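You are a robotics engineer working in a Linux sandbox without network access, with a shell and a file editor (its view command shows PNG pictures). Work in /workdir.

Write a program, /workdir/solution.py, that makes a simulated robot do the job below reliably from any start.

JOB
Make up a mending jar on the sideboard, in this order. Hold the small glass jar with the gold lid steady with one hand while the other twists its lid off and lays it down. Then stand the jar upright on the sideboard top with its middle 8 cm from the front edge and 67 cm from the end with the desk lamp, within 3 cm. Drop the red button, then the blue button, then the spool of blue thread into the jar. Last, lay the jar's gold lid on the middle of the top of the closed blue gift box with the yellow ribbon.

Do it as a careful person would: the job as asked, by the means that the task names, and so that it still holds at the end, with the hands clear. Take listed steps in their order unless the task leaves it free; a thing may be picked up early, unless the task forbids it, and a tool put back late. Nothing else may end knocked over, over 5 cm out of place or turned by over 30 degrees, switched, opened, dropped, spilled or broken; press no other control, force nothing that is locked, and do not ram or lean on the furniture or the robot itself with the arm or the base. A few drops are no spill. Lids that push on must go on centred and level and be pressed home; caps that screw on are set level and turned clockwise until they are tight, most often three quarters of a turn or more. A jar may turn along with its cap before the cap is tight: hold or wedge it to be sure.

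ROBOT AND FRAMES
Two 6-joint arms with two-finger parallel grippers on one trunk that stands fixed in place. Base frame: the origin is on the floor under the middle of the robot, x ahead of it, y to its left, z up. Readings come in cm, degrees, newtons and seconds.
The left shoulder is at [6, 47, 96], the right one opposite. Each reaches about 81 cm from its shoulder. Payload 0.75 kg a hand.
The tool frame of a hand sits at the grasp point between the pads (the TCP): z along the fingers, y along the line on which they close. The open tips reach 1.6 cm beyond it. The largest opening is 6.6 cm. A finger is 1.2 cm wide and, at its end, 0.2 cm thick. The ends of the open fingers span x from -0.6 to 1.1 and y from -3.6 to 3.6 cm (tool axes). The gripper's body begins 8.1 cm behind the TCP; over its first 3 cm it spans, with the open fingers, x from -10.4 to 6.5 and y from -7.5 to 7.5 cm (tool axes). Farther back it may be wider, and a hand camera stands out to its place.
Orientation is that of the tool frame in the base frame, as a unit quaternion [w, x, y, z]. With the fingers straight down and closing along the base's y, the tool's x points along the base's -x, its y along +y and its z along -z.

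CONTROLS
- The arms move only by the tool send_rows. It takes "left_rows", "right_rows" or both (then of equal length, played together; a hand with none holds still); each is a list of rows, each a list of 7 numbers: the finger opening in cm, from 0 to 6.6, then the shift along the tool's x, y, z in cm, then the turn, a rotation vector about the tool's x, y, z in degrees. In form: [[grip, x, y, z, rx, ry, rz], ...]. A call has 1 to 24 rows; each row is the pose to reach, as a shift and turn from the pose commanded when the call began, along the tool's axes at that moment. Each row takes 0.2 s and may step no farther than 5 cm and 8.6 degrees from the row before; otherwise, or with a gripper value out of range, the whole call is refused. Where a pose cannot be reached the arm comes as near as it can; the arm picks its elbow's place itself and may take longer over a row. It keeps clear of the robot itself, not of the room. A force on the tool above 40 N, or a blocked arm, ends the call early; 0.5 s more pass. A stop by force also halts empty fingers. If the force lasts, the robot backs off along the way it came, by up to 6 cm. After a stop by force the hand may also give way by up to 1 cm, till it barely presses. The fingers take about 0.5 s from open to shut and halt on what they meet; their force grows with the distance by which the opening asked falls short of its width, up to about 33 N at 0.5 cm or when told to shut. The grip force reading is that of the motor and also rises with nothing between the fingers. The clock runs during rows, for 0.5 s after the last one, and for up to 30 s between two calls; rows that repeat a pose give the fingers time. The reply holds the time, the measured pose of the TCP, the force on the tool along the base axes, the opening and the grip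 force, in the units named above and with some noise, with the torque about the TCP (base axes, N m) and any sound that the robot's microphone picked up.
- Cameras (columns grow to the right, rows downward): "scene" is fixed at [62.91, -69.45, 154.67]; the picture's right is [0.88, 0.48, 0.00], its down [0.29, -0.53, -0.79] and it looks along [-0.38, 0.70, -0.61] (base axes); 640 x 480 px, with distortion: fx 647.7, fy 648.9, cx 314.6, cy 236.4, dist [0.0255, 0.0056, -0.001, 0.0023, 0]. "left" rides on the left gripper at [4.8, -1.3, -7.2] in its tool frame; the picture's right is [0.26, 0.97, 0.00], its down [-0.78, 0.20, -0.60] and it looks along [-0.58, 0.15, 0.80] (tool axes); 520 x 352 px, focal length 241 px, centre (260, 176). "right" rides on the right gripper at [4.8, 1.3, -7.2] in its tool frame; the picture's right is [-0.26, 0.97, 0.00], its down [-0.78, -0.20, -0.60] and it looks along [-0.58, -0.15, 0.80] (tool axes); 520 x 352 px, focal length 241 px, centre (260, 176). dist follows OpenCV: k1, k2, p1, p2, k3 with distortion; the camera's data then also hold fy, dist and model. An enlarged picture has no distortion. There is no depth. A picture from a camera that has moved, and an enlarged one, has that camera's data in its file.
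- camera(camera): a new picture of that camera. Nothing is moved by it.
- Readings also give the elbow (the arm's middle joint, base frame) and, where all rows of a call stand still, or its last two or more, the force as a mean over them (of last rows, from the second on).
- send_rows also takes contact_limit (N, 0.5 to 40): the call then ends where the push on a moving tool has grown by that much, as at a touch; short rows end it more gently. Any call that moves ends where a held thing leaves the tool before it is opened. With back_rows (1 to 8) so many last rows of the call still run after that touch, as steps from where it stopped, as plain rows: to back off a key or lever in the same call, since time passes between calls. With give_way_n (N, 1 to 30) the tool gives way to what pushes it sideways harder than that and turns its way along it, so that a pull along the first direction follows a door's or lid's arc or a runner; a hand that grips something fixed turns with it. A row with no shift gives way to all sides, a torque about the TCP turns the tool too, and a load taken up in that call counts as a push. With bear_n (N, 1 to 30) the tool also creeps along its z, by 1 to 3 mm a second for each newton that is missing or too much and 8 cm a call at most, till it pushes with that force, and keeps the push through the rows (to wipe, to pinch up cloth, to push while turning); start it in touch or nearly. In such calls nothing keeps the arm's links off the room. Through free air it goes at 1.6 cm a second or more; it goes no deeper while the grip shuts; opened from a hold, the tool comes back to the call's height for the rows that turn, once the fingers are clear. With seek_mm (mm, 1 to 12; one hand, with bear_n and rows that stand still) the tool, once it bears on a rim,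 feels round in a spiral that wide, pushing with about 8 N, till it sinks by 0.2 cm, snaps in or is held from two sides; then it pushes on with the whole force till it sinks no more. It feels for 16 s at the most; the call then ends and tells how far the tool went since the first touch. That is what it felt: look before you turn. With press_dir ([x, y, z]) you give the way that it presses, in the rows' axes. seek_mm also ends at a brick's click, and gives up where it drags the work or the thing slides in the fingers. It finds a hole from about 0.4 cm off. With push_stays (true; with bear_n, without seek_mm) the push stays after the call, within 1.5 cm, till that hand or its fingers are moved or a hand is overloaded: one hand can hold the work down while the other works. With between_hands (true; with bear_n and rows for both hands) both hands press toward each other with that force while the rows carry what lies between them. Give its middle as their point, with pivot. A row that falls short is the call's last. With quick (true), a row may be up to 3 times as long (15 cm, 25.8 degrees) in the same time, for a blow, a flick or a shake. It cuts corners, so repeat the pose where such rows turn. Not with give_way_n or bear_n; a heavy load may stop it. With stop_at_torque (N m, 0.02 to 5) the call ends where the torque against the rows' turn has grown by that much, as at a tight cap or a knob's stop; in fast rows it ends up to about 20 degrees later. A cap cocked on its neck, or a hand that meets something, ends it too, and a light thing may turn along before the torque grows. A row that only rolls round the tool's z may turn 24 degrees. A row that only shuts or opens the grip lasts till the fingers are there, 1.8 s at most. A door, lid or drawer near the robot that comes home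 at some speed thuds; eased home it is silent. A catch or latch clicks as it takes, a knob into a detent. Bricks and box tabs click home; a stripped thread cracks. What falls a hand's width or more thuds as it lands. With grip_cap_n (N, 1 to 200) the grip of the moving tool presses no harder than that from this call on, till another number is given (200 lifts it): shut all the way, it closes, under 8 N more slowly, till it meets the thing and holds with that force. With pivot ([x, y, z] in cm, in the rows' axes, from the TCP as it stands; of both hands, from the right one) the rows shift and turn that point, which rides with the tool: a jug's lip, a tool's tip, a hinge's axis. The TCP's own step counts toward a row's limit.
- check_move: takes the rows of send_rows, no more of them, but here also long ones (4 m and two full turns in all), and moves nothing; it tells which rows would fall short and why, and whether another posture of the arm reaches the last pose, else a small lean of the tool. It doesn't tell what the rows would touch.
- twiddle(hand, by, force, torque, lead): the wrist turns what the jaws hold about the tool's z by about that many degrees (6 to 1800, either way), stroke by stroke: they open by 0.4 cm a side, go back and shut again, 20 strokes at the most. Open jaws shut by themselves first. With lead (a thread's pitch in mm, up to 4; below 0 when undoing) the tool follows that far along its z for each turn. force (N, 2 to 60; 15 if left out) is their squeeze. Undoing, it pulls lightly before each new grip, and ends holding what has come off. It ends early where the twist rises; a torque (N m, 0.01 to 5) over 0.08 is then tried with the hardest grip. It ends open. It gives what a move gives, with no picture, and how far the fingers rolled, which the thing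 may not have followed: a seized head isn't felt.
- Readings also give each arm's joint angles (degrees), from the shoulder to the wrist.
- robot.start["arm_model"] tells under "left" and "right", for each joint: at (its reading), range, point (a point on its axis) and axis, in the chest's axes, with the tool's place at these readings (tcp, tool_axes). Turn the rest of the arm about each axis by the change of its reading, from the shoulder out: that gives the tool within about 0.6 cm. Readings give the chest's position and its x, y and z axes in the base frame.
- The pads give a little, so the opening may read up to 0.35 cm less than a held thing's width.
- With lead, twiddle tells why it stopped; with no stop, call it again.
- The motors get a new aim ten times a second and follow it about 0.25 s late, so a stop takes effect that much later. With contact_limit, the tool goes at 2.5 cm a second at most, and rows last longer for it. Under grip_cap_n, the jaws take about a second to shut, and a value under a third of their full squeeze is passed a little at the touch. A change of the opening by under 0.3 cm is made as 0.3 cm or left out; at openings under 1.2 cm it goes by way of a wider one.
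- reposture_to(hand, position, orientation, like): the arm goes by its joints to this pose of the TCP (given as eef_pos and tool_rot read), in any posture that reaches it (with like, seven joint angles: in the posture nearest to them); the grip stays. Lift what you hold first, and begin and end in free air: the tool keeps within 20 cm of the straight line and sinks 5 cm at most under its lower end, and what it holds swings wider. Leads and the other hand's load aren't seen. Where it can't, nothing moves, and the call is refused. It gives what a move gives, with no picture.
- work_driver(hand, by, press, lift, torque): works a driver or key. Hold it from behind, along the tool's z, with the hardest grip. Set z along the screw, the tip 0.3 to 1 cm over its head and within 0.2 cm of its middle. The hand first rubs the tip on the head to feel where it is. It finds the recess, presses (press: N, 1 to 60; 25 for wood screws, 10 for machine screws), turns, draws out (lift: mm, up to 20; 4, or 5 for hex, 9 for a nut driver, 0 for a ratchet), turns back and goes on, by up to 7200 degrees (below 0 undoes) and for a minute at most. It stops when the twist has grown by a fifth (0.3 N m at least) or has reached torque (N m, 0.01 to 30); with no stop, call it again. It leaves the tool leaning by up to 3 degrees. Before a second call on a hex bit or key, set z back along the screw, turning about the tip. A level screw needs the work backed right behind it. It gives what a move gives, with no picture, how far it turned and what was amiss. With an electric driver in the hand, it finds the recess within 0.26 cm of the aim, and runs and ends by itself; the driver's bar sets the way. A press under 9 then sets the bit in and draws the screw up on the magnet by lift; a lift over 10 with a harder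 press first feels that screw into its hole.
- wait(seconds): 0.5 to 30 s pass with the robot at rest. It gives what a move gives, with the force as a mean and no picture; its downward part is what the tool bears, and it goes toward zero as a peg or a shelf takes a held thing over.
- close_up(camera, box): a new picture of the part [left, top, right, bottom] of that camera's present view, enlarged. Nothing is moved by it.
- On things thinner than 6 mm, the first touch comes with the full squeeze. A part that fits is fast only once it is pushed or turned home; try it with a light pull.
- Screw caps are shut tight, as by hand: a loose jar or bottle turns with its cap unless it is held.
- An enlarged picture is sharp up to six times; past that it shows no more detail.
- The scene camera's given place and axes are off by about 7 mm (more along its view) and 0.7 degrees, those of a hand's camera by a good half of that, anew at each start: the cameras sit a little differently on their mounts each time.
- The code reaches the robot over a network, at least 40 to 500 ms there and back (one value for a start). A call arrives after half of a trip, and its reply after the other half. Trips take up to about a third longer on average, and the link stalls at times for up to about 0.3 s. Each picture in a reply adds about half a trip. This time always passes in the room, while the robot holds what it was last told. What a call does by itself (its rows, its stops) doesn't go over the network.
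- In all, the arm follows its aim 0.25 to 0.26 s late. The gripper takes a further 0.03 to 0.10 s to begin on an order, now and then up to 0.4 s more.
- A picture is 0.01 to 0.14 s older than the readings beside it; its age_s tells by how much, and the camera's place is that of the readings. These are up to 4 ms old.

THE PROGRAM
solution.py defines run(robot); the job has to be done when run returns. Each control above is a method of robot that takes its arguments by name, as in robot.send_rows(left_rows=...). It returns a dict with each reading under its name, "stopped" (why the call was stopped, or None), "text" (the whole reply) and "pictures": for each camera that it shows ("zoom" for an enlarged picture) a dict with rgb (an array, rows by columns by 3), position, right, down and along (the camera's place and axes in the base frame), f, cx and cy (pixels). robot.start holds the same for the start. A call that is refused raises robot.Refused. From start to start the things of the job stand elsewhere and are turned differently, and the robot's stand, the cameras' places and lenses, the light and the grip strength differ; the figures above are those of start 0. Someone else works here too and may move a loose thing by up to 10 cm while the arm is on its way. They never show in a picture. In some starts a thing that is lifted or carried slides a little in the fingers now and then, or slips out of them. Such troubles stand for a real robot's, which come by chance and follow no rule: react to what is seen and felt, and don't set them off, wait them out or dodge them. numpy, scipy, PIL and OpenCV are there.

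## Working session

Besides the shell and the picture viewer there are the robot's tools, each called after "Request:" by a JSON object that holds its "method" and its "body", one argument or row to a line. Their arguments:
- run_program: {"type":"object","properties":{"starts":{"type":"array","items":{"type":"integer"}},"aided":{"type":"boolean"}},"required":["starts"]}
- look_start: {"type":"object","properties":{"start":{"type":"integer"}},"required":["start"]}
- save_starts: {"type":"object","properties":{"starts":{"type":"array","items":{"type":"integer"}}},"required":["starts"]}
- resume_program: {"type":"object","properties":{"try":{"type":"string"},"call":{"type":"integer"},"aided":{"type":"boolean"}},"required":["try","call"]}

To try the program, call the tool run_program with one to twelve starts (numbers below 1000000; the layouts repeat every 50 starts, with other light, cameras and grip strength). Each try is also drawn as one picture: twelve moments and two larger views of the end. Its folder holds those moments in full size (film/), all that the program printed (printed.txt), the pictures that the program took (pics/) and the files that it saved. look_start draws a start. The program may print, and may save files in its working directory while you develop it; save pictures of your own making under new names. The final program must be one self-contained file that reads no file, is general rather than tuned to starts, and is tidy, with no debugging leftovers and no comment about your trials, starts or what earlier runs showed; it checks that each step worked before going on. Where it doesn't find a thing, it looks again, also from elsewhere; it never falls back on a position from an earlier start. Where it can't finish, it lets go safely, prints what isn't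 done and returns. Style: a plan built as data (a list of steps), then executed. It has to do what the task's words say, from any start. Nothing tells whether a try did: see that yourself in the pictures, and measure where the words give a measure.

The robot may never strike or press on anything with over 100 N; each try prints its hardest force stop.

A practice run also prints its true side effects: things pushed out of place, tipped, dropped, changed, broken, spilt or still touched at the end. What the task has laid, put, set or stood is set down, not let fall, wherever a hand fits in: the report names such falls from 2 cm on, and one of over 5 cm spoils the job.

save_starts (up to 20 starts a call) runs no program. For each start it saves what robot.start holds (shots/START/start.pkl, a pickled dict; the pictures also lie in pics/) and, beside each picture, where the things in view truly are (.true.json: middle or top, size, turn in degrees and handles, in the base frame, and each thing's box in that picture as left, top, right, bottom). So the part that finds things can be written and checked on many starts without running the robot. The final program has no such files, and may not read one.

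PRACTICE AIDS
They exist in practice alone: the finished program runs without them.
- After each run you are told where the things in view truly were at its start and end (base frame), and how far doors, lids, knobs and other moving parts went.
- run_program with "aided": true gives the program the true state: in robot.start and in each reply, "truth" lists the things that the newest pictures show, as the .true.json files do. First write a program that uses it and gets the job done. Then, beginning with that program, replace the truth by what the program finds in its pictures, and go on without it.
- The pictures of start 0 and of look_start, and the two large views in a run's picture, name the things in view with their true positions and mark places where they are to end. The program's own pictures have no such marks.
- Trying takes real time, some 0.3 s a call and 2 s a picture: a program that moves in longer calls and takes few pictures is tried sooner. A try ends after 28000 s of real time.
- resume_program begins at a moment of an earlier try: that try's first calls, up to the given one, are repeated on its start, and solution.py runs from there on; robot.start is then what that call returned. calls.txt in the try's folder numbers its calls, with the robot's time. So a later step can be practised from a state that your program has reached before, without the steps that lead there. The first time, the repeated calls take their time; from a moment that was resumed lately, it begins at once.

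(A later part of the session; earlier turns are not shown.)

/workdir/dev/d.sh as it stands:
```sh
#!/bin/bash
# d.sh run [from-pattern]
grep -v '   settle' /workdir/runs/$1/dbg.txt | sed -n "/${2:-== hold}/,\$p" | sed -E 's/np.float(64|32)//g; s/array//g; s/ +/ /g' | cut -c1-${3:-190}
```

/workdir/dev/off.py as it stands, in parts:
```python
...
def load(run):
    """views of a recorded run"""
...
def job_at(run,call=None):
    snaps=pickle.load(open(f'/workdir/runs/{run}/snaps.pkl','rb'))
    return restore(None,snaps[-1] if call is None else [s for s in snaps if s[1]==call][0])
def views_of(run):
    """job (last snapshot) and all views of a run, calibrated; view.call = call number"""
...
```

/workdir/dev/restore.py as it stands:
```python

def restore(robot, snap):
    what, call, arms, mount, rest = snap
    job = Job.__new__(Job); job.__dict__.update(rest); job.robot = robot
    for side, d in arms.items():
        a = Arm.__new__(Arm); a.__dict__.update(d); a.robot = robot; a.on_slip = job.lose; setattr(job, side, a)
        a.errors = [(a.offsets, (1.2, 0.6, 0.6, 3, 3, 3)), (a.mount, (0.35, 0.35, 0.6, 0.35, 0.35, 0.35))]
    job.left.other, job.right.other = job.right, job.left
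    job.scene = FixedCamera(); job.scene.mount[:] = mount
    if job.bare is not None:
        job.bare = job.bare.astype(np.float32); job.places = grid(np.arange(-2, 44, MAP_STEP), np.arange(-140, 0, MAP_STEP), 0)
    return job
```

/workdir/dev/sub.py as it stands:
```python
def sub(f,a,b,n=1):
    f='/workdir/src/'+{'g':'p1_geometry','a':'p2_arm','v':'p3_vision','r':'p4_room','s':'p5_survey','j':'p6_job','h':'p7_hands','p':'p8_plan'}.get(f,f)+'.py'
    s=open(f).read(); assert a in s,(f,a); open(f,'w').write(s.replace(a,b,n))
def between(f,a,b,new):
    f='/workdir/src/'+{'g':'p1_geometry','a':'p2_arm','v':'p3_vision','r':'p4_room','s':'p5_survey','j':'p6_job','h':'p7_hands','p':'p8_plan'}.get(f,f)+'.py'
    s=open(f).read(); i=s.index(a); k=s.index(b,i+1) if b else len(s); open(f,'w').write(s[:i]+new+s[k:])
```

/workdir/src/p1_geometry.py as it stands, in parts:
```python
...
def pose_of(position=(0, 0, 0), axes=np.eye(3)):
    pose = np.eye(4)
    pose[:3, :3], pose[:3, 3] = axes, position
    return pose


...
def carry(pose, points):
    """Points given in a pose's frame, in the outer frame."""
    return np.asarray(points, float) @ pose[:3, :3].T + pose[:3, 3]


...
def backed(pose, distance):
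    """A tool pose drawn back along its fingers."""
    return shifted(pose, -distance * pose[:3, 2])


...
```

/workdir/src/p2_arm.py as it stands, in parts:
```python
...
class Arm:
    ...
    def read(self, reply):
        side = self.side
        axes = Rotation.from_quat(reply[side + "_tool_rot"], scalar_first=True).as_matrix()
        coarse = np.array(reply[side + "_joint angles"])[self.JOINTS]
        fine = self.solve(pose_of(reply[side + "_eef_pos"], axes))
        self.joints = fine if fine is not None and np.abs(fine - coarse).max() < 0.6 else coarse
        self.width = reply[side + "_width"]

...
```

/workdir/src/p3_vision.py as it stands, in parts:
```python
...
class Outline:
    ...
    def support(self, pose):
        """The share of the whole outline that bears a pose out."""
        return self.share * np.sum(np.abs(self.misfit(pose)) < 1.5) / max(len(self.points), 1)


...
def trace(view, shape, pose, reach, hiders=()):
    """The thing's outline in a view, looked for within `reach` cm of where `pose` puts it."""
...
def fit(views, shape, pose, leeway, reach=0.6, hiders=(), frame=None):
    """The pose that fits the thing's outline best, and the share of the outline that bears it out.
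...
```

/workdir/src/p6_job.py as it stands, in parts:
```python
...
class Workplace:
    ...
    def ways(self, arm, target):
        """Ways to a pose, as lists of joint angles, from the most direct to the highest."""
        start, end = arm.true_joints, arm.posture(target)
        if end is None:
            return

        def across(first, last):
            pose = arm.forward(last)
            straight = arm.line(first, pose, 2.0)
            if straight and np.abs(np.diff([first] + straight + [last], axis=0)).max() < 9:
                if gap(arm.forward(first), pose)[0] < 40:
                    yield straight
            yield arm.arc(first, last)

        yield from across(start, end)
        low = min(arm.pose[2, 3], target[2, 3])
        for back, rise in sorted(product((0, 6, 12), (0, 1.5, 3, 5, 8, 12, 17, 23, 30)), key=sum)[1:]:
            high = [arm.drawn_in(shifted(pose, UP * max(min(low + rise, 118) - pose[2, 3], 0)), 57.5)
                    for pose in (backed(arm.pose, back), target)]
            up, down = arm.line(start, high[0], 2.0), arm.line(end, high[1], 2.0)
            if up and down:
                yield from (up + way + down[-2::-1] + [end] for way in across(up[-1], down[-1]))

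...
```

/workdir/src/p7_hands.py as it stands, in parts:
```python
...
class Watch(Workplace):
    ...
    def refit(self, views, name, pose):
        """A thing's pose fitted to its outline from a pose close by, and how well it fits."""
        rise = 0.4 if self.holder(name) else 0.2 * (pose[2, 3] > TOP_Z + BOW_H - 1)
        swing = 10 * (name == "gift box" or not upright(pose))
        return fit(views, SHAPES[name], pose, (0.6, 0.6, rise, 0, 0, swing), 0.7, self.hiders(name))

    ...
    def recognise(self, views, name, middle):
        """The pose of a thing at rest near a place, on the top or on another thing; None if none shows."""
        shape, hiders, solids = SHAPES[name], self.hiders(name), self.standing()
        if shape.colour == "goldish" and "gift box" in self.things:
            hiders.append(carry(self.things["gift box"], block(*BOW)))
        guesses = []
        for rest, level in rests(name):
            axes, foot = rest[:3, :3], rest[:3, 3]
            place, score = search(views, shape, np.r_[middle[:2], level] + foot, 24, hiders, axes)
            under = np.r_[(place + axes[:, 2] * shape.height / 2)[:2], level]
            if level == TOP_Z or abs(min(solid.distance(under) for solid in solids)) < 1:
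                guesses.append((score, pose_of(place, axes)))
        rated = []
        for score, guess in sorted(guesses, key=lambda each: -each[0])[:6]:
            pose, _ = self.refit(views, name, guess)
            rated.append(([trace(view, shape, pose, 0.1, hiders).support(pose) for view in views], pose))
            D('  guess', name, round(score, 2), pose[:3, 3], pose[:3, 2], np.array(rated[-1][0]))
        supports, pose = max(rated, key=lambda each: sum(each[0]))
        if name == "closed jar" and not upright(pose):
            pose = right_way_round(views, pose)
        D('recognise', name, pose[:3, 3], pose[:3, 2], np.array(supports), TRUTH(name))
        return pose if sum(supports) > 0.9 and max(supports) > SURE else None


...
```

Request:
{"method": "run_program", "body": {
  "starts": [150,151,153,155,157,159,162,166],
  "aided": true
}}

```text
start 150: the program ran to its end; ended at 250 s after 140 calls; force stops 0; side effects: none; picture: runs/031_start150/film.png
truly, at the start (base frame, cm): small honey jar middle [50.0, 13.0, 95.5], turned -90.0 degrees; sideboard top top [54.8, -4.0, 80.0], turned -90.0 degrees; coat button middle [35.6, -0.2, 80.2], turned 148.0 degrees; jar small top [50.0, 13.0, 92.7], turned -90.0 degrees; coat button middle [41.6, -7.3, 80.2], turned 0.0 degrees; thread spool middle [45.6, -16.4, 82.1], turned 152.0 degrees; small honey jar lid middle [50.0, 13.0, 98.2], turned -90.0 degrees; gift box lid middle [50.0, 13.0, 89.7], turned -90.0 degrees; fifty pence till key middle [46.0, -46.4, 93.4], slid to -0.0 (shut 0.0, open 0.4); one pound fifty till key middle [46.0, -52.0, 93.4], slid to -0.0 (shut 0.0, open 0.4); twenty pence till key middle [46.0, -40.8, 93.4], slid to -0.0 (shut 0.0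, open 0.4); clear till key middle [46.0, -57.6, 93.4], slid to -0.0 (shut 0.0, open 0.4); cash till key middle [46.0, -63.2, 93.4], slid to -0.0 (shut 0.0, open 0.4); shop till middle [53.0, -52.0, 90.2], turned -90.0 degrees; till drawer middle [47.6, -52.0, 83.2], slid to 0.0 (shut 0.0, open 15.0); gift box middle [50.0, 13.0, 84.8], turned -90.0 degrees
truly, at the end (base frame, cm): small honey jar middle [48.8, -24.4, 83.2], turned -56.0 degrees; sideboard top top [54.8, -4.0, 80.0], turned -90.0 degrees; coat button middle [35.6, -0.2, 80.2], turned 148.0 degrees; jar small top [48.8, -24.4, 80.4], turned -56.0 degrees; coat button middle [41.6, -7.3, 80.2], turned 0.0 degrees; thread spool middle [45.6, -16.4, 82.1], turned 152.0 degrees; small honey jar lid middle [48.8, -24.4, 85.9], turned -56.0 degrees; gift box lid middle [50.8, 13.0, 89.7], turned -89.0 degrees; twenty pence till key middle [46.0, -40.8, 93.4], slid to -0.0 (shut 0.0, open 0.4); fifty pence till key middle [46.0, -46.4, 93.4], slid to -0.0 (shut 0.0, open 0.4); one pound fifty till key middle [46.0, -52.0, 93.4], slid to -0.0 (shut 0.0, open 0.4); coin middle [39.0, -28.0, 80.1], turned -90.0 degrees; coin middle [39.0, -20.0, 80.1], turned -90.0 degrees; coin middle [41.0, -24.0, 80.1], turned -90.0 degrees
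truly, parts that move: fifty pence till key slides from 0 (shut) to 4 (open) mm: -0 at the start, -0 to -0 on the way, -0 at the end; one pound fifty till key slides from 0 (shut) to 4 (open) mm: -0 at the start, -0 to -0 on the way, -0 at the end; twenty pence till key slides from 0 (shut) to 4 (open) mm: -0 at the start, -0 to -0 on the way, -0 at the end; clear till key slides from 0 (shut) to 4 (open) mm: -0 at the start, -0 to -0 on the way, -0 at the end; cash till key slides from 0 (shut) to 4 (open) mm: -0 at the start, -0 to -0 on the way, -0 at the end; till drawer slides from 0 (shut) to 150 (open) mm: 0 at the start, 0 to 0 on the way, 0 at the end; desk lamp switch slides from 0 (shut) to 2 (open) mm: -0 at the start, -0 to -0 on the way, -0 at the end; cash box key turns from 0 (shut) to 90 (open) degrees: 0 at the start, 0 to 0 on the way, 0 at the end
hold the jar steady: the closed jar has slipped out of the fingers
hold the jar steady: the left hand finds no free way
hold the jar steady: the left hand finds no free way
Not done: hold the jar steady

start 151: the program ran to its end; ended at 249 s after 139 calls; force stops 0; side effects: jar small is still touched; jar small/cap does not stay where it was left; jar small does not stay where it was left; picture: runs/031_start151/film.png
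truly, at the start (base frame, cm): small honey jar middle [45.0, 13.0, 95.5], turned -90.0 degrees; sideboard top top [49.8, -4.0, 80.0], turned -90.0 degrees; coat button middle [30.5, 1.2, 80.2], turned 31.0 degrees; jar small top [45.0, 13.0, 92.7], turned -90.0 degrees; coat button middle [45.9, 0.6, 80.2], turned -23.0 degrees; thread spool middle [42.6, -16.1, 82.1], turned 51.0 degrees; small honey jar lid middle [45.0, 13.0, 98.2], turned -90.0 degrees; gift box lid middle [45.0, 13.0, 89.7], turned -90.0 degrees; fifty pence till key middle [41.0, -46.4, 93.4], slid to -0.0 (shut 0.0, open 0.4); one pound fifty till key middle [41.0, -52.0, 93.4], slid to -0.0 (shut 0.0, open 0.4); twenty pence till key middle [41.0, -40.8, 93.4], slid to -0.0 (shut 0.0, open 0.4); clear till key middle [41.0, -57.6, 93.4], slid to -0.0 (shut 0.0, open 0.4); shop till middle [48.0, -52.0, 90.2], turned -90.0 degrees; till drawer middle [42.6, -52.0, 83.2], slid to 0.0 (shut 0.0, open 15.0); gift box middle [45.0, 13.0, 84.8], turned -90.0 degrees; coin middle [34.0, -28.0, 80.1], turned -90.0 degrees
truly, at the end (base frame, cm): small honey jar middle [40.8, -11.6, 94.1], turned -11.0 degrees; coat button middle [30.5, 1.2, 80.2], turned 31.0 degrees; jar small top [40.8, -11.6, 91.3], turned -11.0 degrees; coat button middle [45.9, 0.6, 80.2], turned -23.0 degrees; thread spool middle [42.6, -16.1, 82.1], turned 51.0 degrees; small honey jar lid middle [40.8, -11.5, 96.9], turned -11.0 degrees; gift box lid middle [45.1, 12.9, 89.7], turned -89.0 degrees; cash box key middle [48.9, -13.1, 83.6], turned to 0.0 degrees (shut 0.0, open 90.0); coin middle [36.0, -16.0, 80.1], turned -90.0 degrees; coin middle [34.0, -20.0, 80.1], turned -90.0 degrees; cash box lid middle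 [57.8, -13.0, 87.6], turned to -0.0 degrees (shut 0.0, open 105.0); coin middle [36.0, -24.0, 80.1], turned -90.0 degrees; cash box middle [58.0, -13.0, 82.6], turned -90.0 degrees; coin middle [34.0, -28.0, 80.1], turned -90.0 degrees; gift box middle [45.0, 13.0, 84.8], turned -90.0 degrees; twenty pence till key middle [41.0, -40.8, 93.4], slid to -0.0 (shut 0.0, open 0.4)
truly, parts that move: fifty pence till key slides from 0 (shut) to 4 (open) mm: -0 at the start, -0 to -0 on the way, -0 at the end; one pound fifty till key slides from 0 (shut) to 4 (open) mm: -0 at the start, -0 to -0 on the way, -0 at the end; twenty pence till key slides from 0 (shut) to 4 (open) mm: -0 at the start, -0 to -0 on the way, -0 at the end; clear till key slides from 0 (shut) to 4 (open) mm: -0 at the start, -0 to -0 on the way, -0 at the end; till drawer slides from 0 (shut) to 150 (open) mm: 0 at the start, 0 to 0 on the way, 0 at the end; desk lamp switch slides from 0 (shut) to 2 (open) mm: -0 at the start, -0 to -0 on the way, -0 at the end; cash box key turns from 0 (shut) to 90 (open) degrees: 0 at the start, 0 to 0 on the way, 0 at the end; cash box lid turns from 0 (shut) to 105 (open) degrees: -0 at the start, -0 to -0 on the way, -0 at the end
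hold the jar steady: the closed jar has slipped out of the fingers
hold the jar steady: the jar has slid in the fingers

start 153: the program ran to its end; ended at 180 s after 96 calls; force stops 0; side effects: jar small/cap was dropped, not set down; small honey jar lid was let fall 10 cm into its place; picture: runs/031_start153/film.png
truly, at the start (base frame, cm): small honey jar middle [50.0, 13.0, 95.5], turned -90.0 degrees; sideboard top top [54.8, -4.0, 80.0], turned -90.0 degrees; coat button middle [50.9, 3.0, 80.2], turned -166.0 degrees; jar small top [50.0, 13.0, 92.7], turned -90.0 degrees; coat button middle [50.1, -14.0, 80.2], turned -23.0 degrees; thread spool middle [50.4, -4.5, 82.1], turned 75.0 degrees; small honey jar lid middle [50.0, 13.0, 98.2], turned -90.0 degrees; gift box lid middle [50.0, 13.0, 89.7], turned -90.0 degrees; fifty pence till key middle [46.0, -46.4, 93.4], slid to -0.0 (shut 0.0, open 0.4); one pound fifty till key middle [46.0, -52.0, 93.4], slid to -0.0 (shut 0.0, open 0.4); twenty pence till key middle [46.0, -40.8, 93.4], slid to -0.0 (shut 0.0, open 0.4); clear till key middle [46.0, -57.6, 93.4], slid to -0.0 (shut 0.0, open 0.4); cash till key middle [46.0, -63.2, 93.4], slid to -0.0 (shut 0.0, open 0.4); shop till middle [53.0, -52.0, 90.2], turned -90.0 degrees; till drawer middle [47.6, -52.0, 83.2], slid to 0.0 (shut 0.0, open 15.0); gift box middle [50.0, 13.0, 84.8], turned -90.0 degrees
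truly, at the end (base frame, cm): small honey jar middle [46.8, 5.3, 83.9], turned -85.0 degrees; sideboard top top [54.8, -4.0, 80.0], turned -90.0 degrees; coat button middle [50.9, 3.0, 80.2], turned -166.0 degrees; jar small top [47.0, 7.0, 81.6], turned -85.0 degrees; coat button middle [50.1, -14.0, 80.2], turned -23.0 degrees; thread spool middle [50.4, -4.5, 82.1], turned 75.0 degrees; small honey jar lid middle [46.5, 3.7, 86.1], turned -85.0 degrees; gift box lid middle [50.5, 15.4, 89.7], turned -96.0 degrees; twenty pence till key middle [46.0, -40.8, 93.4], slid to -0.0 (shut 0.0, open 0.4); fifty pence till key middle [46.0, -46.4, 93.4], slid to -0.0 (shut 0.0, open 0.4); one pound fifty till key middle [46.0, -52.0, 93.4], slid to -0.0 (shut 0.0, open 0.4); coin middle [39.0, -28.0, 80.1], turned -90.0 degrees; coin middle [39.0, -20.0, 80.1], turned -90.0 degrees; coin middle [41.0, -24.0, 80.1], turned -90.0 degrees
truly, parts that move: fifty pence till key slides from 0 (shut) to 4 (open) mm: -0 at the start, -0 to -0 on the way, -0 at the end; one pound fifty till key slides from 0 (shut) to 4 (open) mm: -0 at the start, -0 to -0 on the way, -0 at the end; twenty pence till key slides from 0 (shut) to 4 (open) mm: -0 at the start, -0 to -0 on the way, -0 at the end; clear till key slides from 0 (shut) to 4 (open) mm: -0 at the start, -0 to -0 on the way, -0 at the end; cash till key slides from 0 (shut) to 4 (open) mm: -0 at the start, -0 to -0 on the way, -0 at the end; till drawer slides from 0 (shut) to 150 (open) mm: 0 at the start, 0 to 0 on the way, 0 at the end; desk lamp switch slides from 0 (shut) to 2 (open) mm: -0 at the start, -0 to -0 on the way, -0 at the end; cash box key turns from 0 (shut) to 90 (open) degrees: 0 at the start, 0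 to 0 on the way, 0 at the end
hold the jar steady: the closed jar has slipped out of the fingers
hold the jar steady: the fingers have missed the closed jar
hold the jar steady: the gift box has been moved
Not done: hold the jar steady

start 155: the program ran to its end; ended at 222 s after 111 calls; force stops 0; side effects: none; picture: runs/031_start155/film.png
truly, at the start (base frame, cm): small honey jar middle [45.0, 3.0, 95.5], turned -90.0 degrees; sideboard top top [49.8, -14.0, 80.0], turned -90.0 degrees; coat button middle [46.5, -10.9, 80.2], turned 71.0 degrees; jar small top [45.0, 3.0, 92.7], turned -90.0 degrees; coat button middle [30.8, -15.4, 80.2], turned 48.0 degrees; thread spool middle [44.2, -20.3, 82.1], turned 78.0 degrees; small honey jar lid middle [45.0, 3.0, 98.2], turned -90.0 degrees; gift box lid middle [45.0, 3.0, 89.7], turned -90.0 degrees; desk lamp middle [50.1, 44.0, 102.8], turned -90.0 degrees; coin middle [36.0, -26.0, 80.1], turned -90.0 degrees; gift box middle [45.0, 3.0, 84.8], turned -90.0 degrees; coin middle [34.0, -30.0, 80.1], turned -90.0 degrees; cash box key middle [48.9, -23.1, 83.6], turned to 0.0 degrees (shut 0.0, open 90.0); coin middle [36.0, -34.0, 80.1], turned -90.0 degrees; cash box lid middle [57.8, -23.0, 87.6], turned to -0.0 degrees (shut 0.0, open 105.0); desk lamp switch middle [57.3, 39.3, 82.2], slid to -0.0 (shut 0.0, open 0.2)
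truly, at the end (base frame, cm): small honey jar middle [42.7, -28.6, 83.2], turned -147.0 degrees; sideboard top top [49.8, -14.0, 80.0], turned -90.0 degrees; coat button middle [46.5, -10.9, 80.2], turned 71.0 degrees; jar small top [42.7, -28.6, 80.4], turned -147.0 degrees; coat button middle [30.8, -15.4, 80.2], turned 48.0 degrees; thread spool middle [44.2, -20.3, 82.1], turned 78.0 degrees; small honey jar lid middle [42.7, -28.6, 85.9], turned -147.0 degrees; gift box lid middle [45.0, 4.6, 89.7], turned -95.0 degrees; twenty pence till key middle [41.0, -50.8, 93.4], slid to -0.0 (shut 0.0, open 0.4); coin middle [34.0, -30.0, 80.1], turned -90.0 degrees; coin middle [34.0, -38.0, 80.1], turned -90.0 degrees; coin middle [36.0, -34.0, 80.1], turned -90.0 degrees; coin middle [36.0, -26.0, 80.1], turned -90.0 degrees
truly, parts that move: cash box key turns from 0 (shut) to 90 (open) degrees: 0 at the start, 0 to 0 on the way, 0 at the end; cash box lid turns from 0 (shut) to 105 (open) degrees: -0 at the start, -0 to -0 on the way, -0 at the end; desk lamp switch slides from 0 (shut) to 2 (open) mm: -0 at the start, -0 to -0 on the way, -0 at the end; twenty pence till key slides from 0 (shut) to 4 (open) mm: -0 at the start, -0 to -0 on the way, -0 at the end; fifty pence till key slides from 0 (shut) to 4 (open) mm: -0 at the start, -0 to -0 on the way, -0 at the end; one pound fifty till key slides from 0 (shut) to 4 (open) mm: -0 at the start, -0 to -0 on the way, -0 at the end; top sideboard drawer slides from 0 (shut) to 308 (open) mm: 0 at the start, 0 to 0 on the way, 0 at the end
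hold the jar steady: the closed jar has slipped out of the fingers
hold the jar steady: the gift box has been moved
hold the jar steady: the left hand finds no free way
Not done: hold the jar steady

start 157: the program ran to its end; ended at 210 s after 112 calls; force stops 0; side effects: none; picture: runs/031_start157/film.png
truly, at the start (base frame, cm): small honey jar middle [45.0, 8.0, 95.5], turned -90.0 degrees; sideboard top top [49.8, -9.0, 80.0], turned -90.0 degrees; coat button middle [42.1, -16.7, 80.2], turned -170.0 degrees; jar small top [45.0, 8.0, 92.7], turned -90.0 degrees; coat button middle [43.4, -5.4, 80.2], turned 123.0 degrees; thread spool middle [39.5, -21.8, 82.1], turned -18.0 degrees; small honey jar lid middle [45.0, 8.0, 98.2], turned -90.0 degrees; gift box lid middle [45.0, 8.0, 89.7], turned -90.0 degrees; gift box middle [45.0, 8.0, 84.8], turned -90.0 degrees; coin middle [36.0, -21.0, 80.1], turned -90.0 degrees; coin middle [34.0, -25.0, 80.1], turned -90.0 degrees; cash box key middle [48.9, -18.1, 83.6], turned to 0.0 degrees (shut 0.0, open 90.0); coin middle [36.0, -29.0, 80.1], turned -90.0 degrees; twenty pence till key middle [41.0, -45.8, 93.4], slid to -0.0 (shut 0.0, open 0.4); coin middle [34.0, -33.0, 80.1], turned -90.0 degrees; cash box lid middle [57.7, -18.0, 87.6], turned to -0.0 degrees (shut 0.0, open 105.0)
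truly, at the end (base frame, cm): small honey jar middle [43.1, -29.3, 83.2], turned 148.0 degrees; sideboard top top [49.8, -9.0, 80.0], turned -90.0 degrees; coat button middle [42.1, -16.7, 80.2], turned -170.0 degrees; jar small top [43.1, -29.3, 80.4], turned 148.0 degrees; coat button middle [48.7, -1.3, 80.2], turned 87.0 degrees; thread spool middle [39.5, -21.8, 82.1], turned -18.0 degrees; small honey jar lid middle [43.1, -29.3, 85.9], turned 148.0 degrees; gift box lid middle [45.0, 8.1, 89.7], turned -90.0 degrees; twenty pence till key middle [41.0, -45.8, 93.4], slid to -0.0 (shut 0.0, open 0.4); fifty pence till key middle [41.0, -51.4, 93.4], slid to -0.0 (shut 0.0, open 0.4); coin middle [34.0, -33.0, 80.1], turned -90.0 degrees; coin middle [34.0, -25.0, 80.1], turned -90.0 degrees; coin middle [36.0, -29.0, 80.1], turned -90.0 degrees; coin middle [36.0, -21.0, 80.1], turned -90.0 degrees
truly, parts that move: cash box key turns from 0 (shut) to 90 (open) degrees: 0 at the start, 0 to 0 on the way, 0 at the end; twenty pence till key slides from 0 (shut) to 4 (open) mm: -0 at the start, -0 to -0 on the way, -0 at the end; cash box lid turns from 0 (shut) to 105 (open) degrees: -0 at the start, -0 to -0 on the way, -0 at the end; fifty pence till key slides from 0 (shut) to 4 (open) mm: -0 at the start, -0 to -0 on the way, -0 at the end; one pound fifty till key slides from 0 (shut) to 4 (open) mm: -0 at the start, -0 to -0 on the way, -0 at the end; clear till key slides from 0 (shut) to 4 (open) mm: -0 at the start, -0 to -0 on the way, -0 at the end; desk lamp switch slides from 0 (shut) to 2 (open) mm: -0 at the start, -0 to -0 on the way, -0 at the end; top sideboard drawer slides from 0 (shut) to 308 (open) mm: 0 at the start, 0 to 0 on the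 way, 0 at the end
hold the jar steady: the closed jar has slipped out of the fingers
hold the jar steady: the blue button has been moved
hold the jar steady: the left hand cannot get at the jar
Not done: hold the jar steady

start 159: the program ran to its end; ended at 212 s after 108 calls; force stops 0; side effects: none; picture: runs/031_start159/film.png
truly, at the start (base frame, cm): small honey jar middle [40.0, 18.0, 95.5], turned -90.0 degrees; coat button middle [52.1, 8.9, 80.2], turned -44.0 degrees; coat button middle [36.5, -14.4, 80.2], turned 42.0 degrees; thread spool middle [40.3, -6.8, 82.1], turned -127.0 degrees; small honey jar lid middle [40.0, 18.0, 98.2], turned -90.0 degrees; gift box lid middle [40.0, 18.0, 89.7], turned -90.0 degrees; one pound fifty till key middle [36.0, -47.0, 93.4], slid to -0.0 (shut 0.0, open 0.4); fifty pence till key middle [36.0, -41.4, 93.4], slid to -0.0 (shut 0.0, open 0.4); clear till key middle [36.0, -52.6, 93.4], slid to -0.0 (shut 0.0, open 0.4); twenty pence till key middle [36.0, -35.8, 93.4], slid to -0.0 (shut 0.0, open 0.4); cash till key middle [36.0, -58.2, 93.4], slid to -0.0 (shut 0.0, open 0.4); shop till middle [43.0, -47.0, 90.2], turned -90.0 degrees; till drawer middle [37.6, -47.0, 83.2], slid to 0.0 (shut 0.0, open 15.0); gift box middle [40.0, 18.0, 84.8], turned -90.0 degrees; coin middle [29.0, -23.0, 80.1], turned -90.0 degrees
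truly, at the end (base frame, cm): small honey jar middle [30.1, -5.2, 83.2], turned -101.0 degrees; sideboard top top [44.8, 1.0, 80.0], turned -90.0 degrees; coat button middle [52.1, 8.9, 80.2], turned -44.0 degrees; jar small top [30.1, -5.2, 80.4], turned -101.0 degrees; coat button middle [36.5, -14.4, 80.2], turned 42.0 degrees; thread spool middle [40.3, -6.8, 82.1], turned -127.0 degrees; small honey jar lid middle [30.1, -5.2, 85.9], turned -101.0 degrees; gift box lid middle [40.0, 18.0, 89.7], turned -90.0 degrees; twenty pence till key middle [36.0, -35.8, 93.4], slid to -0.0 (shut 0.0, open 0.4); fifty pence till key middle [36.0, -41.4, 93.4], slid to -0.0 (shut 0.0, open 0.4); one pound fifty till key middle [36.0, -47.0, 93.4], slid to -0.0 (shut 0.0, open 0.4); clear till key middle [36.0, -52.6, 93.4], slid to -0.0 (shut 0.0, open 0.4); coin middle [29.0, -23.0, 80.1], turned -90.0 degrees; cash till key middle [36.0, -58.2, 93.4], slid to -0.0 (shut 0.0, open 0.4); coin middle [31.0, -19.0, 80.1], turned -90.0 degrees; coin middle [29.0, -15.0, 80.1], turned -90.0 degrees
truly, parts that move: one pound fifty till key slides from 0 (shut) to 4 (open) mm: -0 at the start, -0 to -0 on the way, -0 at the end; fifty pence till key slides from 0 (shut) to 4 (open) mm: -0 at the start, -0 to -0 on the way, -0 at the end; clear till key slides from 0 (shut) to 4 (open) mm: -0 at the start, -0 to -0 on the way, -0 at the end; twenty pence till key slides from 0 (shut) to 4 (open) mm: -0 at the start, -0 to -0 on the way, -0 at the end; cash till key slides from 0 (shut) to 4 (open) mm: -0 at the start, -0 to -0 on the way, -0 at the end; till drawer slides from 0 (shut) to 150 (open) mm: 0 at the start, 0 to 0 on the way, 0 at the end; desk lamp switch slides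 from 0 (shut) to 2 (open) mm: -0 at the start, -0 to -0 on the way, -0 at the end; cash box lid turns from 0 (shut) to 105 (open) degrees: -0 at the start, -0 to -0 on the way, -0 at the end
hold the jar steady: the closed jar has slipped out of the fingers
hold the jar steady: the left hand finds no free way
hold the jar steady: the left hand finds no free way
Not done: hold the jar steady

start 162: the program ran to its end; ended at 210 s after 103 calls; force stops 0; side effects: jar small is still touched; jar small/cap does not stay where it was left; jar small does not stay where it was left; picture: runs/031_start162/film.png
truly, at the start (base frame, cm): small honey jar middle [45.0, 8.0, 95.5], turned -90.0 degrees; sideboard top top [49.8, -9.0, 80.0], turned -90.0 degrees; coat button middle [43.7, -15.8, 80.2], turned 5.0 degrees; jar small top [45.0, 8.0, 92.7], turned -90.0 degrees; coat button middle [45.4, -10.4, 80.2], turned 78.0 degrees; thread spool middle [40.8, -24.3, 82.1], turned -63.0 degrees; small honey jar lid middle [45.0, 8.0, 98.2], turned -90.0 degrees; gift box lid middle [45.0, 8.0, 89.7], turned -90.0 degrees; gift box middle [45.0, 8.0, 84.8], turned -90.0 degrees; coin middle [36.0, -21.0, 80.1], turned -90.0 degrees; coin middle [34.0, -25.0, 80.1], turned -90.0 degrees; cash box key middle [48.9, -18.1, 83.6], turned to 0.0 degrees (shut 0.0, open 90.0); coin middle [36.0, -29.0, 80.1], turned -90.0 degrees; cash box lid middle [57.7, -18.0, 87.6], turned to -0.0 degrees (shut 0.0, open 105.0); coin middle [34.0, -33.0, 80.1], turned -90.0 degrees; twenty pence till key middle [41.0, -45.8, 93.4], slid to -0.0 (shut 0.0, open 0.4)
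truly, at the end (base frame, cm): small honey jar middle [40.9, -12.6, 94.2], turned -12.0 degrees; sideboard top top [49.8, -9.0, 80.0], turned -90.0 degrees; coat button middle [43.7, -15.8, 80.2], turned 5.0 degrees; jar small top [40.9, -12.6, 91.4], turned -12.0 degrees; coat button middle [45.4, -10.4, 80.2], turned 78.0 degrees; thread spool middle [40.8, -24.3, 82.1], turned -63.0 degrees; small honey jar lid middle [40.9, -12.6, 96.9], turned -12.0 degrees; gift box lid middle [44.4, 10.8, 89.7], turned -104.0 degrees; cash box key middle [48.9, -18.1, 83.6], turned to 0.0 degrees (shut 0.0, open 90.0); coin middle [36.0, -21.0, 80.1], turned -90.0 degrees; cash box lid middle [57.7, -18.0, 87.6], turned to -0.0 degrees (shut 0.0, open 105.0); coin middle [34.0, -25.0, 80.1], turned -90.0 degrees; coin middle [36.0, -29.0, 80.1], turned -90.0 degrees; cash box middle [58.0, -18.0, 82.6], turned -90.0 degrees; coin middle [34.0, -33.0, 80.1], turned -90.0 degrees; gift box middle [44.4, 10.9, 84.8], turned -104.0 degrees
truly, parts that move: cash box key turns from 0 (shut) to 90 (open) degrees: 0 at the start, 0 to 0 on the way, 0 at the end; cash box lid turns from 0 (shut) to 105 (open) degrees: -0 at the start, -0 to -0 on the way, -0 at the end; twenty pence till key slides from 0 (shut) to 4 (open) mm: -0 at the start, -0 to -0 on the way, -0 at the end; fifty pence till key slides from 0 (shut) to 4 (open) mm: -0 at the start, -0 to -0 on the way, -0 at the end; one pound fifty till key slides from 0 (shut) to 4 (open) mm: -0 at the start, -0 to -0 on the way, -0 at the end; clear till key slides from 0 (shut) to 4 (open) mm: -0 at the start, -0 to -0 on the way, -0 at the end; desk lamp switch slides from 0 (shut) to 2 (open) mm: -0 at the start, -0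 to -0 on the way, -0 at the end; top sideboard drawer slides from 0 (shut) to 308 (open) mm: 0 at the start, 0 to 0 on the way, 0 at the end
hold the jar steady: the closed jar has slipped out of the fingers
hold the jar steady: the gift box has been moved

start 166: the program ran to its end; ended at 186 s after 95 calls; force stops 0; side effects: jar small is still touched; picture: runs/031_start166/film.png
truly, at the start (base frame, cm): small honey jar middle [45.0, 18.0, 95.5], turned -90.0 degrees; coat button middle [43.9, 7.2, 80.2], turned -96.0 degrees; jar small top [45.0, 18.0, 92.7], turned -90.0 degrees; coat button middle [41.9, -12.7, 80.2], turned 46.0 degrees; thread spool middle [38.1, -4.6, 82.1], turned 45.0 degrees; small honey jar lid middle [45.0, 18.0, 98.2], turned -90.0 degrees; gift box lid middle [45.0, 18.0, 89.7], turned -90.0 degrees; one pound fifty till key middle [41.0, -47.0, 93.4], slid to -0.0 (shut 0.0, open 0.4); clear till key middle [41.0, -52.6, 93.4], slid to -0.0 (shut 0.0, open 0.4); fifty pence till key middle [41.0, -41.4, 93.4], slid to -0.0 (shut 0.0, open 0.4); cash till key middle [41.0, -58.2, 93.4], slid to -0.0 (shut 0.0, open 0.4); twenty pence till key middle [41.0, -35.8, 93.4], slid to -0.0 (shut 0.0, open 0.4); shop till middle [48.0, -47.0, 90.2], turned -90.0 degrees; till drawer middle [42.6, -47.0, 83.2], slid to 0.0 (shut 0.0, open 15.0); gift box middle [45.0, 18.0, 84.8], turned -90.0 degrees; coin middle [34.0, -23.0, 80.1], turned -90.0 degrees
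truly, at the end (base frame, cm): small honey jar middle [41.0, -14.3, 94.2], turned 133.0 degrees; sideboard top top [49.8, 1.0, 80.0], turned -90.0 degrees; coat button middle [44.0, 7.3, 80.2], turned -96.0 degrees; jar small top [41.0, -14.3, 91.4], turned 133.0 degrees; coat button middle [41.9, -12.7, 80.2], turned 46.0 degrees; small honey jar lid middle [41.0, -14.3, 96.9], turned 133.0 degrees; gift box lid middle [45.0, 18.0, 89.7], turned -90.0 degrees; cash box key middle [48.9, -8.1, 83.6], turned to 0.0 degrees (shut 0.0, open 90.0); coin middle [36.0, -11.0, 80.1], turned -90.0 degrees; coin middle [34.0, -15.0, 80.1], turned -90.0 degrees; coin middle [36.0, -19.0, 80.1], turned -90.0 degrees; coin middle [34.0, -23.0, 80.1], turned -90.0 degrees; cash box lid middle [57.8, -8.0, 87.6], turned to -0.0 degrees (shut 0.0, open 105.0); twenty pence till key middle [41.0, -35.8, 93.4], slid to -0.0 (shut 0.0, open 0.4); cash box middle [58.0, -8.0, 82.6], turned -90.0 degrees; fifty pence till key middle [41.0, -41.4, 93.4], slid to -0.0 (shut 0.0, open 0.4)
truly, parts that move: one pound fifty till key slides from 0 (shut) to 4 (open) mm: -0 at the start, -0 to -0 on the way, -0 at the end; clear till key slides from 0 (shut) to 4 (open) mm: -0 at the start, -0 to -0 on the way, -0 at the end; fifty pence till key slides from 0 (shut) to 4 (open) mm: -0 at the start, -0 to -0 on the way, -0 at the end; cash till key slides from 0 (shut) to 4 (open) mm: -0 at the start, -0 to -0 on the way, -0 at the end; twenty pence till key slides from 0 (shut) to 4 (open) mm: -0 at the start, -0 to -0 on the way, -0 at the end; till drawer slides from 0 (shut) to 150 (open) mm: 0 at the start, 0 to 0 on the way, 0 at the end; desk lamp switch slides from 0 (shut) to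 2 (open) mm: -0 at the start, -0 to -0 on the way, -0 at the end; cash box key turns from 0 (shut) to 90 (open) degrees: 0 at the start, 0 to 0 on the way, 0 at the end
hold the jar steady: the closed jar has slipped out of the fingers
```

```bash
cd /workdir; for s in 150 151 153 155 157 159 162 166; do echo "## $s"; dev/d.sh 031_start$s 'INJECT' 150 | grep -E '^(INJECT|recog|pick|TROUB|MOVED|release|width|grasp|travel.* -[0-9.]+ -[0-9.]+ )' | head -12; done
```

```text
## 150
INJECT closed jar left carry [47.03 7.54 95.46]
TROUBLE the closed jar has slipped out of the fingers 59
recognise closed jar [42.75 20.92 82.8 ] [ 0.41 0.91 -0. ] [0.45 0.98 0. 0.69] [([45.0, 23.3], 79.8, 90)]
pick closed jar ('left', ([44.65, 24.45, 83.3 ]), (50.0), 6.6, (1.7), (1.01), ([0.61, 0.46, 0.64]))
width 5.42 [ 0.03 -0.05 0.14]
grasp closed jar [0.11 0.02 0.57] 2.7 0.68 [42.68 22.93 83.95] [([45.0, 25.0], 81.3, 90)]
release closed jar (([38.2 , 8.92, 84.3 ]), (1.8), (0.55), ([-0.67, -0.24, 0.7 ]))
grasp closed jar [-0.08 0.01 -0.11] 1.7 0.68 [38.91 9.21 81.86] [([39.8, 8.8], 81.7, 3)]
pick closed jar ('right', ([38.93, 9.07, 84.45]), (48.0), 6.6, (1.6), (1.15), ([-0.7 , -0.25, 0.67]))
width 5.48 [0.08 0.01 0.01]
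grasp closed jar [-0.01 -0.01 0.04] 0.6 0.67 [37.5 9.98 82.02] [([38.4, 9.6], 82.0, 1)]
release closed jar (([ 45.06, -16.8 , 95.49]), (5.0), (0.67), ([-0.74, -0.14, 0.66]))
## 151
INJECT closed jar left carry [43.52 9.45 96.15]
TROUBLE the closed jar has slipped out of the fingers 59
recognise closed jar [41.13 5.97 91.83] [-0.94 0.34 0. ] [0.15 0.34 0.38 0.3 ] [([39.0, 7.3], 88.5, 106)]
recognise closed jar [42.03 6.96 92. ] [-0.99 0.15 0. ] [0.15 0.58 0.17 0.23 0.37 0.45 0.08] [([39.0, 7.3], 88.5, 106)]
pick closed jar ('left', ([39.67, 7.24, 92.47]), (11.0), 6.6, (1.4), (1.52), ([-0.11, -0.16, 0.98]))
width 5.23 [-0.08 -0.02 -0.06]
grasp closed jar [ 0.11 0.12 -1. ] 11.1 0.68 [41.89 3.02 95.38] [([39.1, 3.0], 90.8, 105)]
release closed jar (([ 40.79, -13.35, 95.24]), (1.7), (1.15), ([-0.86, 0.5 , -0.1 ]))
grasp closed jar [-0.13 -0.06 -0.4 ] 1.8 0.63 [ 40.11 -13.14 92.68] [([40.4, -13.3], 92.6, 3)]
TROUBLE the jar has slid in the fingers 107
grasp closed jar [-0. 0.01 -0.01] 0.1 0.67 [ 40.11 -13.15 92.69] [([40.5, -13.3], 92.6, 3)]
release closed jar (([45.26, 13.21, 94.74]), (0.6), (0.39), ([-0.99, 0. , -0.14]))
## 153
INJECT closed jar left carry [48.51 4.81 97. ]
TROUBLE the closed jar has slipped out of the fingers 61
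recognise closed jar [46.82 2.73 80. ] [0. 0. 1.] [0.89 0.95 0.94 0.48] [([46.2, 4.7], 79.3, 45)]
pick closed jar ('right', ([46.8 , 2.64, 84.54]), (36.0), 6.6, (1.7), (0.8), ([-0.15, -0.57, 0.81]))
width 4.56 [ 0.04 -0.03 0.03]
TROUBLE the fingers have missed the closed jar 90
pick closed jar ('right', ([46.74, 2.42, 84.55]), (32.0), 6.6, (1.7), (0.71), ([-0.18, -0.5 , 0.85]))
MOVED gift box [51.13 15.09 80. ] [50.75 12.7 80. ] [([50.5, 15.4], 80.0, 0)]
TROUBLE the gift box has been moved 95
## 155
INJECT closed jar left carry [42.81 -6.55 96.77]
TROUBLE the closed jar has slipped out of the fingers 62
recognise closed jar [41.89 -5.05 80. ] [0. 0. 1.] [0.97 1. 1. 0.93] [([41.9, -5.2], 80.0, 0)]
pick closed jar ('right', ([41.89, -5.03, 84.55]), (24.0), 6.6, (0.9), (0.36), ([-0. , -0.41, 0.91]))
MOVED gift box [45.06 4.68 80. ] [45.02 3.19 80. ] [([45.0, 4.5], 80.0, 0)]
TROUBLE the gift box has been moved 82
pick closed jar ('right', ([41.92, -4.9 , 84.52]), (16.0), 6.6, (1.8), (0.22), ([-0.02, -0.27, 0.96]))
width 5.48 [ 0.09 0.02 -0.1 ]
grasp closed jar [0.02 0.01 0. ] 0.6 0.63 [40.83 -6.28 81.66] [([40.9, -6.5], 81.6, 1)]
release closed jar (([ 40.81, -13.32, 95.47]), (5.0), (0.01), ([-0.19, -0.19, 0.96]))
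pick closed jar ('left', ([ 40.43, -13.04, 93.4 ]), (85.0), 6.6, (1.2), (1.01), ([-0.77, 0.64, 0.08]))
travel left [35.06 -8.58 93.97] 18 -2.6 -0.9 [ 72. 38. 95. -134. 48. -33.]
## 157
INJECT closed jar left carry [42.01 -3.28 97.18]
TROUBLE the closed jar has slipped out of the fingers 62
recognise closed jar [31.72 -6.94 82.8 ] [ 0.26 -0.97 -0. ] [0.91 0.65 0.91 0.66] [([33.3, -9.5], 79.7, 90)]
pick closed jar ('right', ([ 33.01, -10.58, 83.31]), (44.0), 6.6, (2.0), (0.93), ([ 0.55, -0.43, 0.72]))
MOVED blue button [48.1 -1.97 80. ] [42.67 -6.03 80. ] [([42.1, -16.7], 80.0, 0), ([48.7, -1.3], 80.0, 0)]
TROUBLE the blue button has been moved 81
pick closed jar ('right', ([ 32.97, -10.77, 83.31]), (44.0), 6.6, (2.1), (0.93), ([ 0.54, -0.44, 0.72]))
width 5.4 [-0.06 0.03 -0.01]
grasp closed jar [-0.03 -0.06 0.31] 1.5 0.7 [31.53 -7.23 84.65] [([33.3, -9.6], 81.8, 90)]
release closed jar (([ 39.41, -10.81, 95.01]), (5.0), (0.43), ([-0.7 , 0.42, 0.58]))
TROUBLE the left hand cannot get at the jar 96
release closed jar (([ 41.52, -29.49, 84.01]), (0.9), (0.69), ([-0.28, 0.77, 0.58]))
## 159
INJECT closed jar left carry [35.83 -0.58 96.39]
TROUBLE the closed jar has slipped out of the fingers 58
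recognise closed jar [37.99 2.53 80. ] [0. 0. 1.] [0.86 1. 0.91 0.98] [([37.7, 2.6], 80.0, 0)]
pick closed jar ('right', ([38.04, 2.63, 84.52]), (16.0), 6.6, (2.0), (0.33), ([-0.14, -0.24, 0.96]))
width 5.38 [0.02 0.17 0.01]
grasp closed jar [-0.05 0.06 0.2 ] 0.1 0.65 [37.9 2.57 81.89] [([37.7, 2.8], 82.1, 0)]
release closed jar (([36.21, -8.61, 95.68]), (5.0), (0.21), ([-0.17, -0.21, 0.96]))
pick closed jar ('left', ([35.7 , -8.55, 93.58]), (85.0), 6.6, (0.8), (1.21), ([-0.61, 0.28, 0.74]))
travel left [31.41 -6.56 98.74] 18 -2.0 -1.4 [ 81. 33. 92. -107. 60. -51.]
TROUBLE the left hand finds no free way 90
grasp closed jar [0.02 0.01 0.02] 0.4 0.63 [36.2 -8.78 91.21] [([36.0, -8.6], 91.3, 0)]
pick closed jar ('left', ([35.8 , -8.49, 93.59]), (85.0), 6.6, (0.8), (1.21), ([-0.61, 0.28, 0.74]))
## 162
INJECT closed jar left carry [43.28 -3.55 96.52]
TROUBLE the closed jar has slipped out of the fingers 59
recognise closed jar [36.44 -4.87 82.8 ] [-0.66 0.75 -0. ] [0.87 0.54 0.58 0.15] [([34.5, -2.3], 79.2, 90)]
pick closed jar ('left', ([34.78, -3.16, 83.26]), (16.0), 6.6, (0.8), (1.72), ([-0.53, -0.22, 0.82]))
MOVED gift box [44.32 10.61 80. ] [45.04 7.81 80. ] [([44.4, 10.9], 80.0, 0)]
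TROUBLE the gift box has been moved 80
pick closed jar ('left', ([34.91, -2.86, 83.27]), (7.0), 6.6, (2.2), (1.41), ([-0.12, 0. , 0.99]))
width 5.46 [ 0.01 -0.15 -0.03]
grasp closed jar [ 0.01 0.05 -0.02] 0.1 0.68 [36.52 -4.34 84.96] [([34.4, -2.2], 81.3, 90)]
release closed jar (([ 40.32, -12.51, 93.29]), (2.7), (0.77), ([-0.81, 0.58, 0.09]))
grasp closed jar [ 0. 0.02 -0.18] 0.1 0.7 [ 40.58 -12.59 91.02] [([40.9, -12.6], 91.0, 1)]
## 166
INJECT closed jar left carry [42.22 2.53 96.53]
TROUBLE the closed jar has slipped out of the fingers 64
recognise closed jar [29.71 -0.71 82.8 ] [ 0.8 0.6 -0. ] [0.9 0.4 0.76 0.25] [([31.9, 0.8], 78.9, 90)]
pick closed jar ('left', ([31.52, 0.83, 83.25]), (21.0), 6.6, (3.2), (1.6), ([-0.13, 0.33, 0.94]))
width 5.38 [ 0.02 -0.17 0.04]
grasp closed jar [-0.08 0.01 -0. ] 0.2 0.67 [30.04 -0.86 84.86] [([32.1, 0.9], 80.9, 90)]
release closed jar (([ 40.92, -13.5 , 93.42]), (2.4), (1.01), ([-0.87, 0.49, 0.08]))
grasp closed jar [ 0.03 -0.01 -0.08] 0.2 0.45 [ 41.25 -13.9 91.11] [([41.0, -14.3], 90.9, 1)]
```

```bash
cd /workdir; cat > /tmp/e.py <<'E'
import sys; sys.path.insert(0,'dev')
from sub import *
sub('j','''        for back, rise in sorted(product((0, 6, 12), (0, 1.5, 3, 5, 8, 12, 17, 23, 30)), key=sum)[1:]:
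''','''        detours = product((0, 6, 12), (0, 9, 18), (0, 1.5, 3, 5, 8, 12, 17, 23, 30))
        for back, short, rise in sorted(detours, key=sum)[1:]:
''')
sub('j','for pose in (backed(arm.pose, back), target)]','for pose in (backed(arm.pose, back), backed(target, short))]')
between('h','''        rated = []
''','''        if name == "closed jar" and not upright''','''
        def rated(pose):
            return [trace(view, shape, pose, 0.1, hiders).support(pose) for view in views], pose

        likely = sorted(guesses, key=lambda each: -each[0])[:6]
        supports, pose = max((rated(self.refit(views, name, guess)[0]) for _, guess in likely),
                             key=lambda each: sum(each[0]))
        D('  level', name, pose[:3, 3], pose[:3, 2], np.array(supports))
        centre = pose_of(carry(pose, shape.middle))
        leaning = rated(fit(views, shape, pose, (1, 1, 1, 25, 25, 25), 1.0, hiders, centre)[0])
        D('  leaning', name, leaning[1][:3, 3], leaning[1][:3, 2], np.array(leaning[0]))
        if sum(leaning[0]) > sum(supports) + 0.3:
            supports, pose = leaning
''')
E
python3 /tmp/e.py
cat > /tmp/t.py <<'E'
exec(open('/workdir/dev/off.py').read())
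def D(*a): a[0].strip() in('level','leaning') and print(*a)
for run in ['030_start102','030_start115','028_start101']+[f'031_start{s}' for s in (150,151,153,155,157,159,162,166)]:
    job,views=views_of(run)
    snaps=pickle.load(open(f'/workdir/runs/{run}/snaps.pkl','rb'))
    c=[s[1] for s in snaps if s[0].startswith('hold')][1]
    j2=job_at(run,c); job.things=j2.things; job.left.holds=None; job.right.holds=None
    vs=[v for v in views if v.call>c][:4]
    print(run,[(t['centre'],t['tilt']) for v in vs[:1] for t in v.truth if t['name'] in('small honey jar','small honey jar lid')])
    r=job.recognise(vs,'closed jar',j2.astray['closed jar'])
E
python3 /tmp/t.py 2>&1 | cut -c1-150 | sed 's/closed jar//'
```

```text
030_start102 [([43.9, 3.9, 82.8], 90), ([46.6, 4.1, 82.8], 90)]
  level  [40.67  3.44 82.8 ] [1.   0.09 0.  ] [0.43 0.82 0.69 0.64]
  leaning  [40.71  3.43 82.76] [ 1.    0.09 -0.01] [0.43 0.82 0.69 0.62]
030_start115 [([42.3, 7.2, 82.8], 90), ([42.7, 4.4, 82.8], 90)]
  level  [41.99 10.42 82.8 ] [ 0.16 -0.99  0.  ] [0.63 0.75 0.57 0.81]
  leaning  [42.05 10.45 83.04] [ 0.16 -0.99 -0.06] [0.64 0.78 0.57 0.74]
028_start101 [([40.4, 13.0, 92.8], 90), ([37.7, 13.1, 92.8], 90)]
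  level  [43.43 13.18 92.7 ] [-1.    0.02  0.  ] [0.76 0.85 0.38 0.87]
  leaning  [43.44 13.15 92.6 ] [-1.    0.03  0.02] [0.76 0.85 0.33 0.85]
031_start150 [([45.0, 23.3, 82.8], 90), ([46.2, 25.7, 82.8], 90)]
  level  [47.36 31.23 82.8 ] [-0.41 -0.91  0.  ] [0.45 0.98 0.   0.69]
  leaning  [47.51 31.1  82.85] [-0.44 -0.9   0.01] [0.41 0.95 0.   0.66]
031_start151 [([39.0, 7.3, 92.6], 106), ([36.4, 7.7, 91.9], 106)]
  level  [41.13  5.97 91.83] [-0.94  0.34  0.  ] [0.15 0.34 0.38 0.3 ]
  leaning  [41.81  7.11 92.99] [-0.97  0.12 -0.22] [0.19 0.85 0.42 0.78]
031_start153 [([46.2, 4.7, 83.9], 45), ([46.2, 2.8, 85.9], 45)]
  level  [46.82  2.73 80.  ] [0. 0. 1.] [0.89 0.95 0.94 0.48]
  leaning  [48.11  3.33 80.16] [-0.23 -0.11  0.97] [0.97 0.95 1.   0.47]
031_start155 [([41.9, -5.2, 83.2], 0), ([41.9, -5.2, 85.9], 0)]
  level  [41.89 -5.05 80.  ] [0. 0. 1.] [0.97 1.   1.   0.93]
  leaning  [42.13 -4.94 80.03] [-0.05 -0.02  1.  ] [0.97 1.   1.   0.91]
031_start157 [([33.3, -9.5, 82.8], 90), ([34.1, -12.2, 82.8], 90)]
  level  [ 34.67 -17.85  82.8 ] [-0.26  0.97  0.  ] [0.91 0.65 0.91 0.66]
  leaning  [ 34.65 -17.85  82.73] [-0.26  0.97 -0.  ] [0.89 0.67 0.93 0.61]
031_start159 [([37.7, 2.6, 83.2], 0), ([37.7, 2.6, 85.9], 0)]
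  level  [37.99  2.53 80.  ] [0. 0. 1.] [0.86 1.   0.91 0.98]
  leaning  [38.25  2.63 79.96] [-0.05 -0.02  1.  ] [0.83 1.   0.97 0.98]
031_start162 [([34.5, -2.3, 82.8], 90), ([32.6, -0.3, 82.8], 90)]
  level  [28.98  3.61 82.8 ] [ 0.66 -0.75  0.  ] [0.87 0.54 0.58 0.15]
  leaning  [28.91  3.48 82.62] [ 0.67 -0.74  0.04] [0.77 0.57 0.58 0.13]
031_start166 [([31.9, 0.8, 82.8], 90), ([34.1, 2.5, 82.8], 90)]
  level  [38.79  6.02 82.8 ] [-0.8 -0.6  0. ] [0.9  0.4  0.76 0.25]
  leaning  [38.86  5.99 82.98] [-0.81 -0.59 -0.03] [0.89 0.41 0.76 0.22]
```

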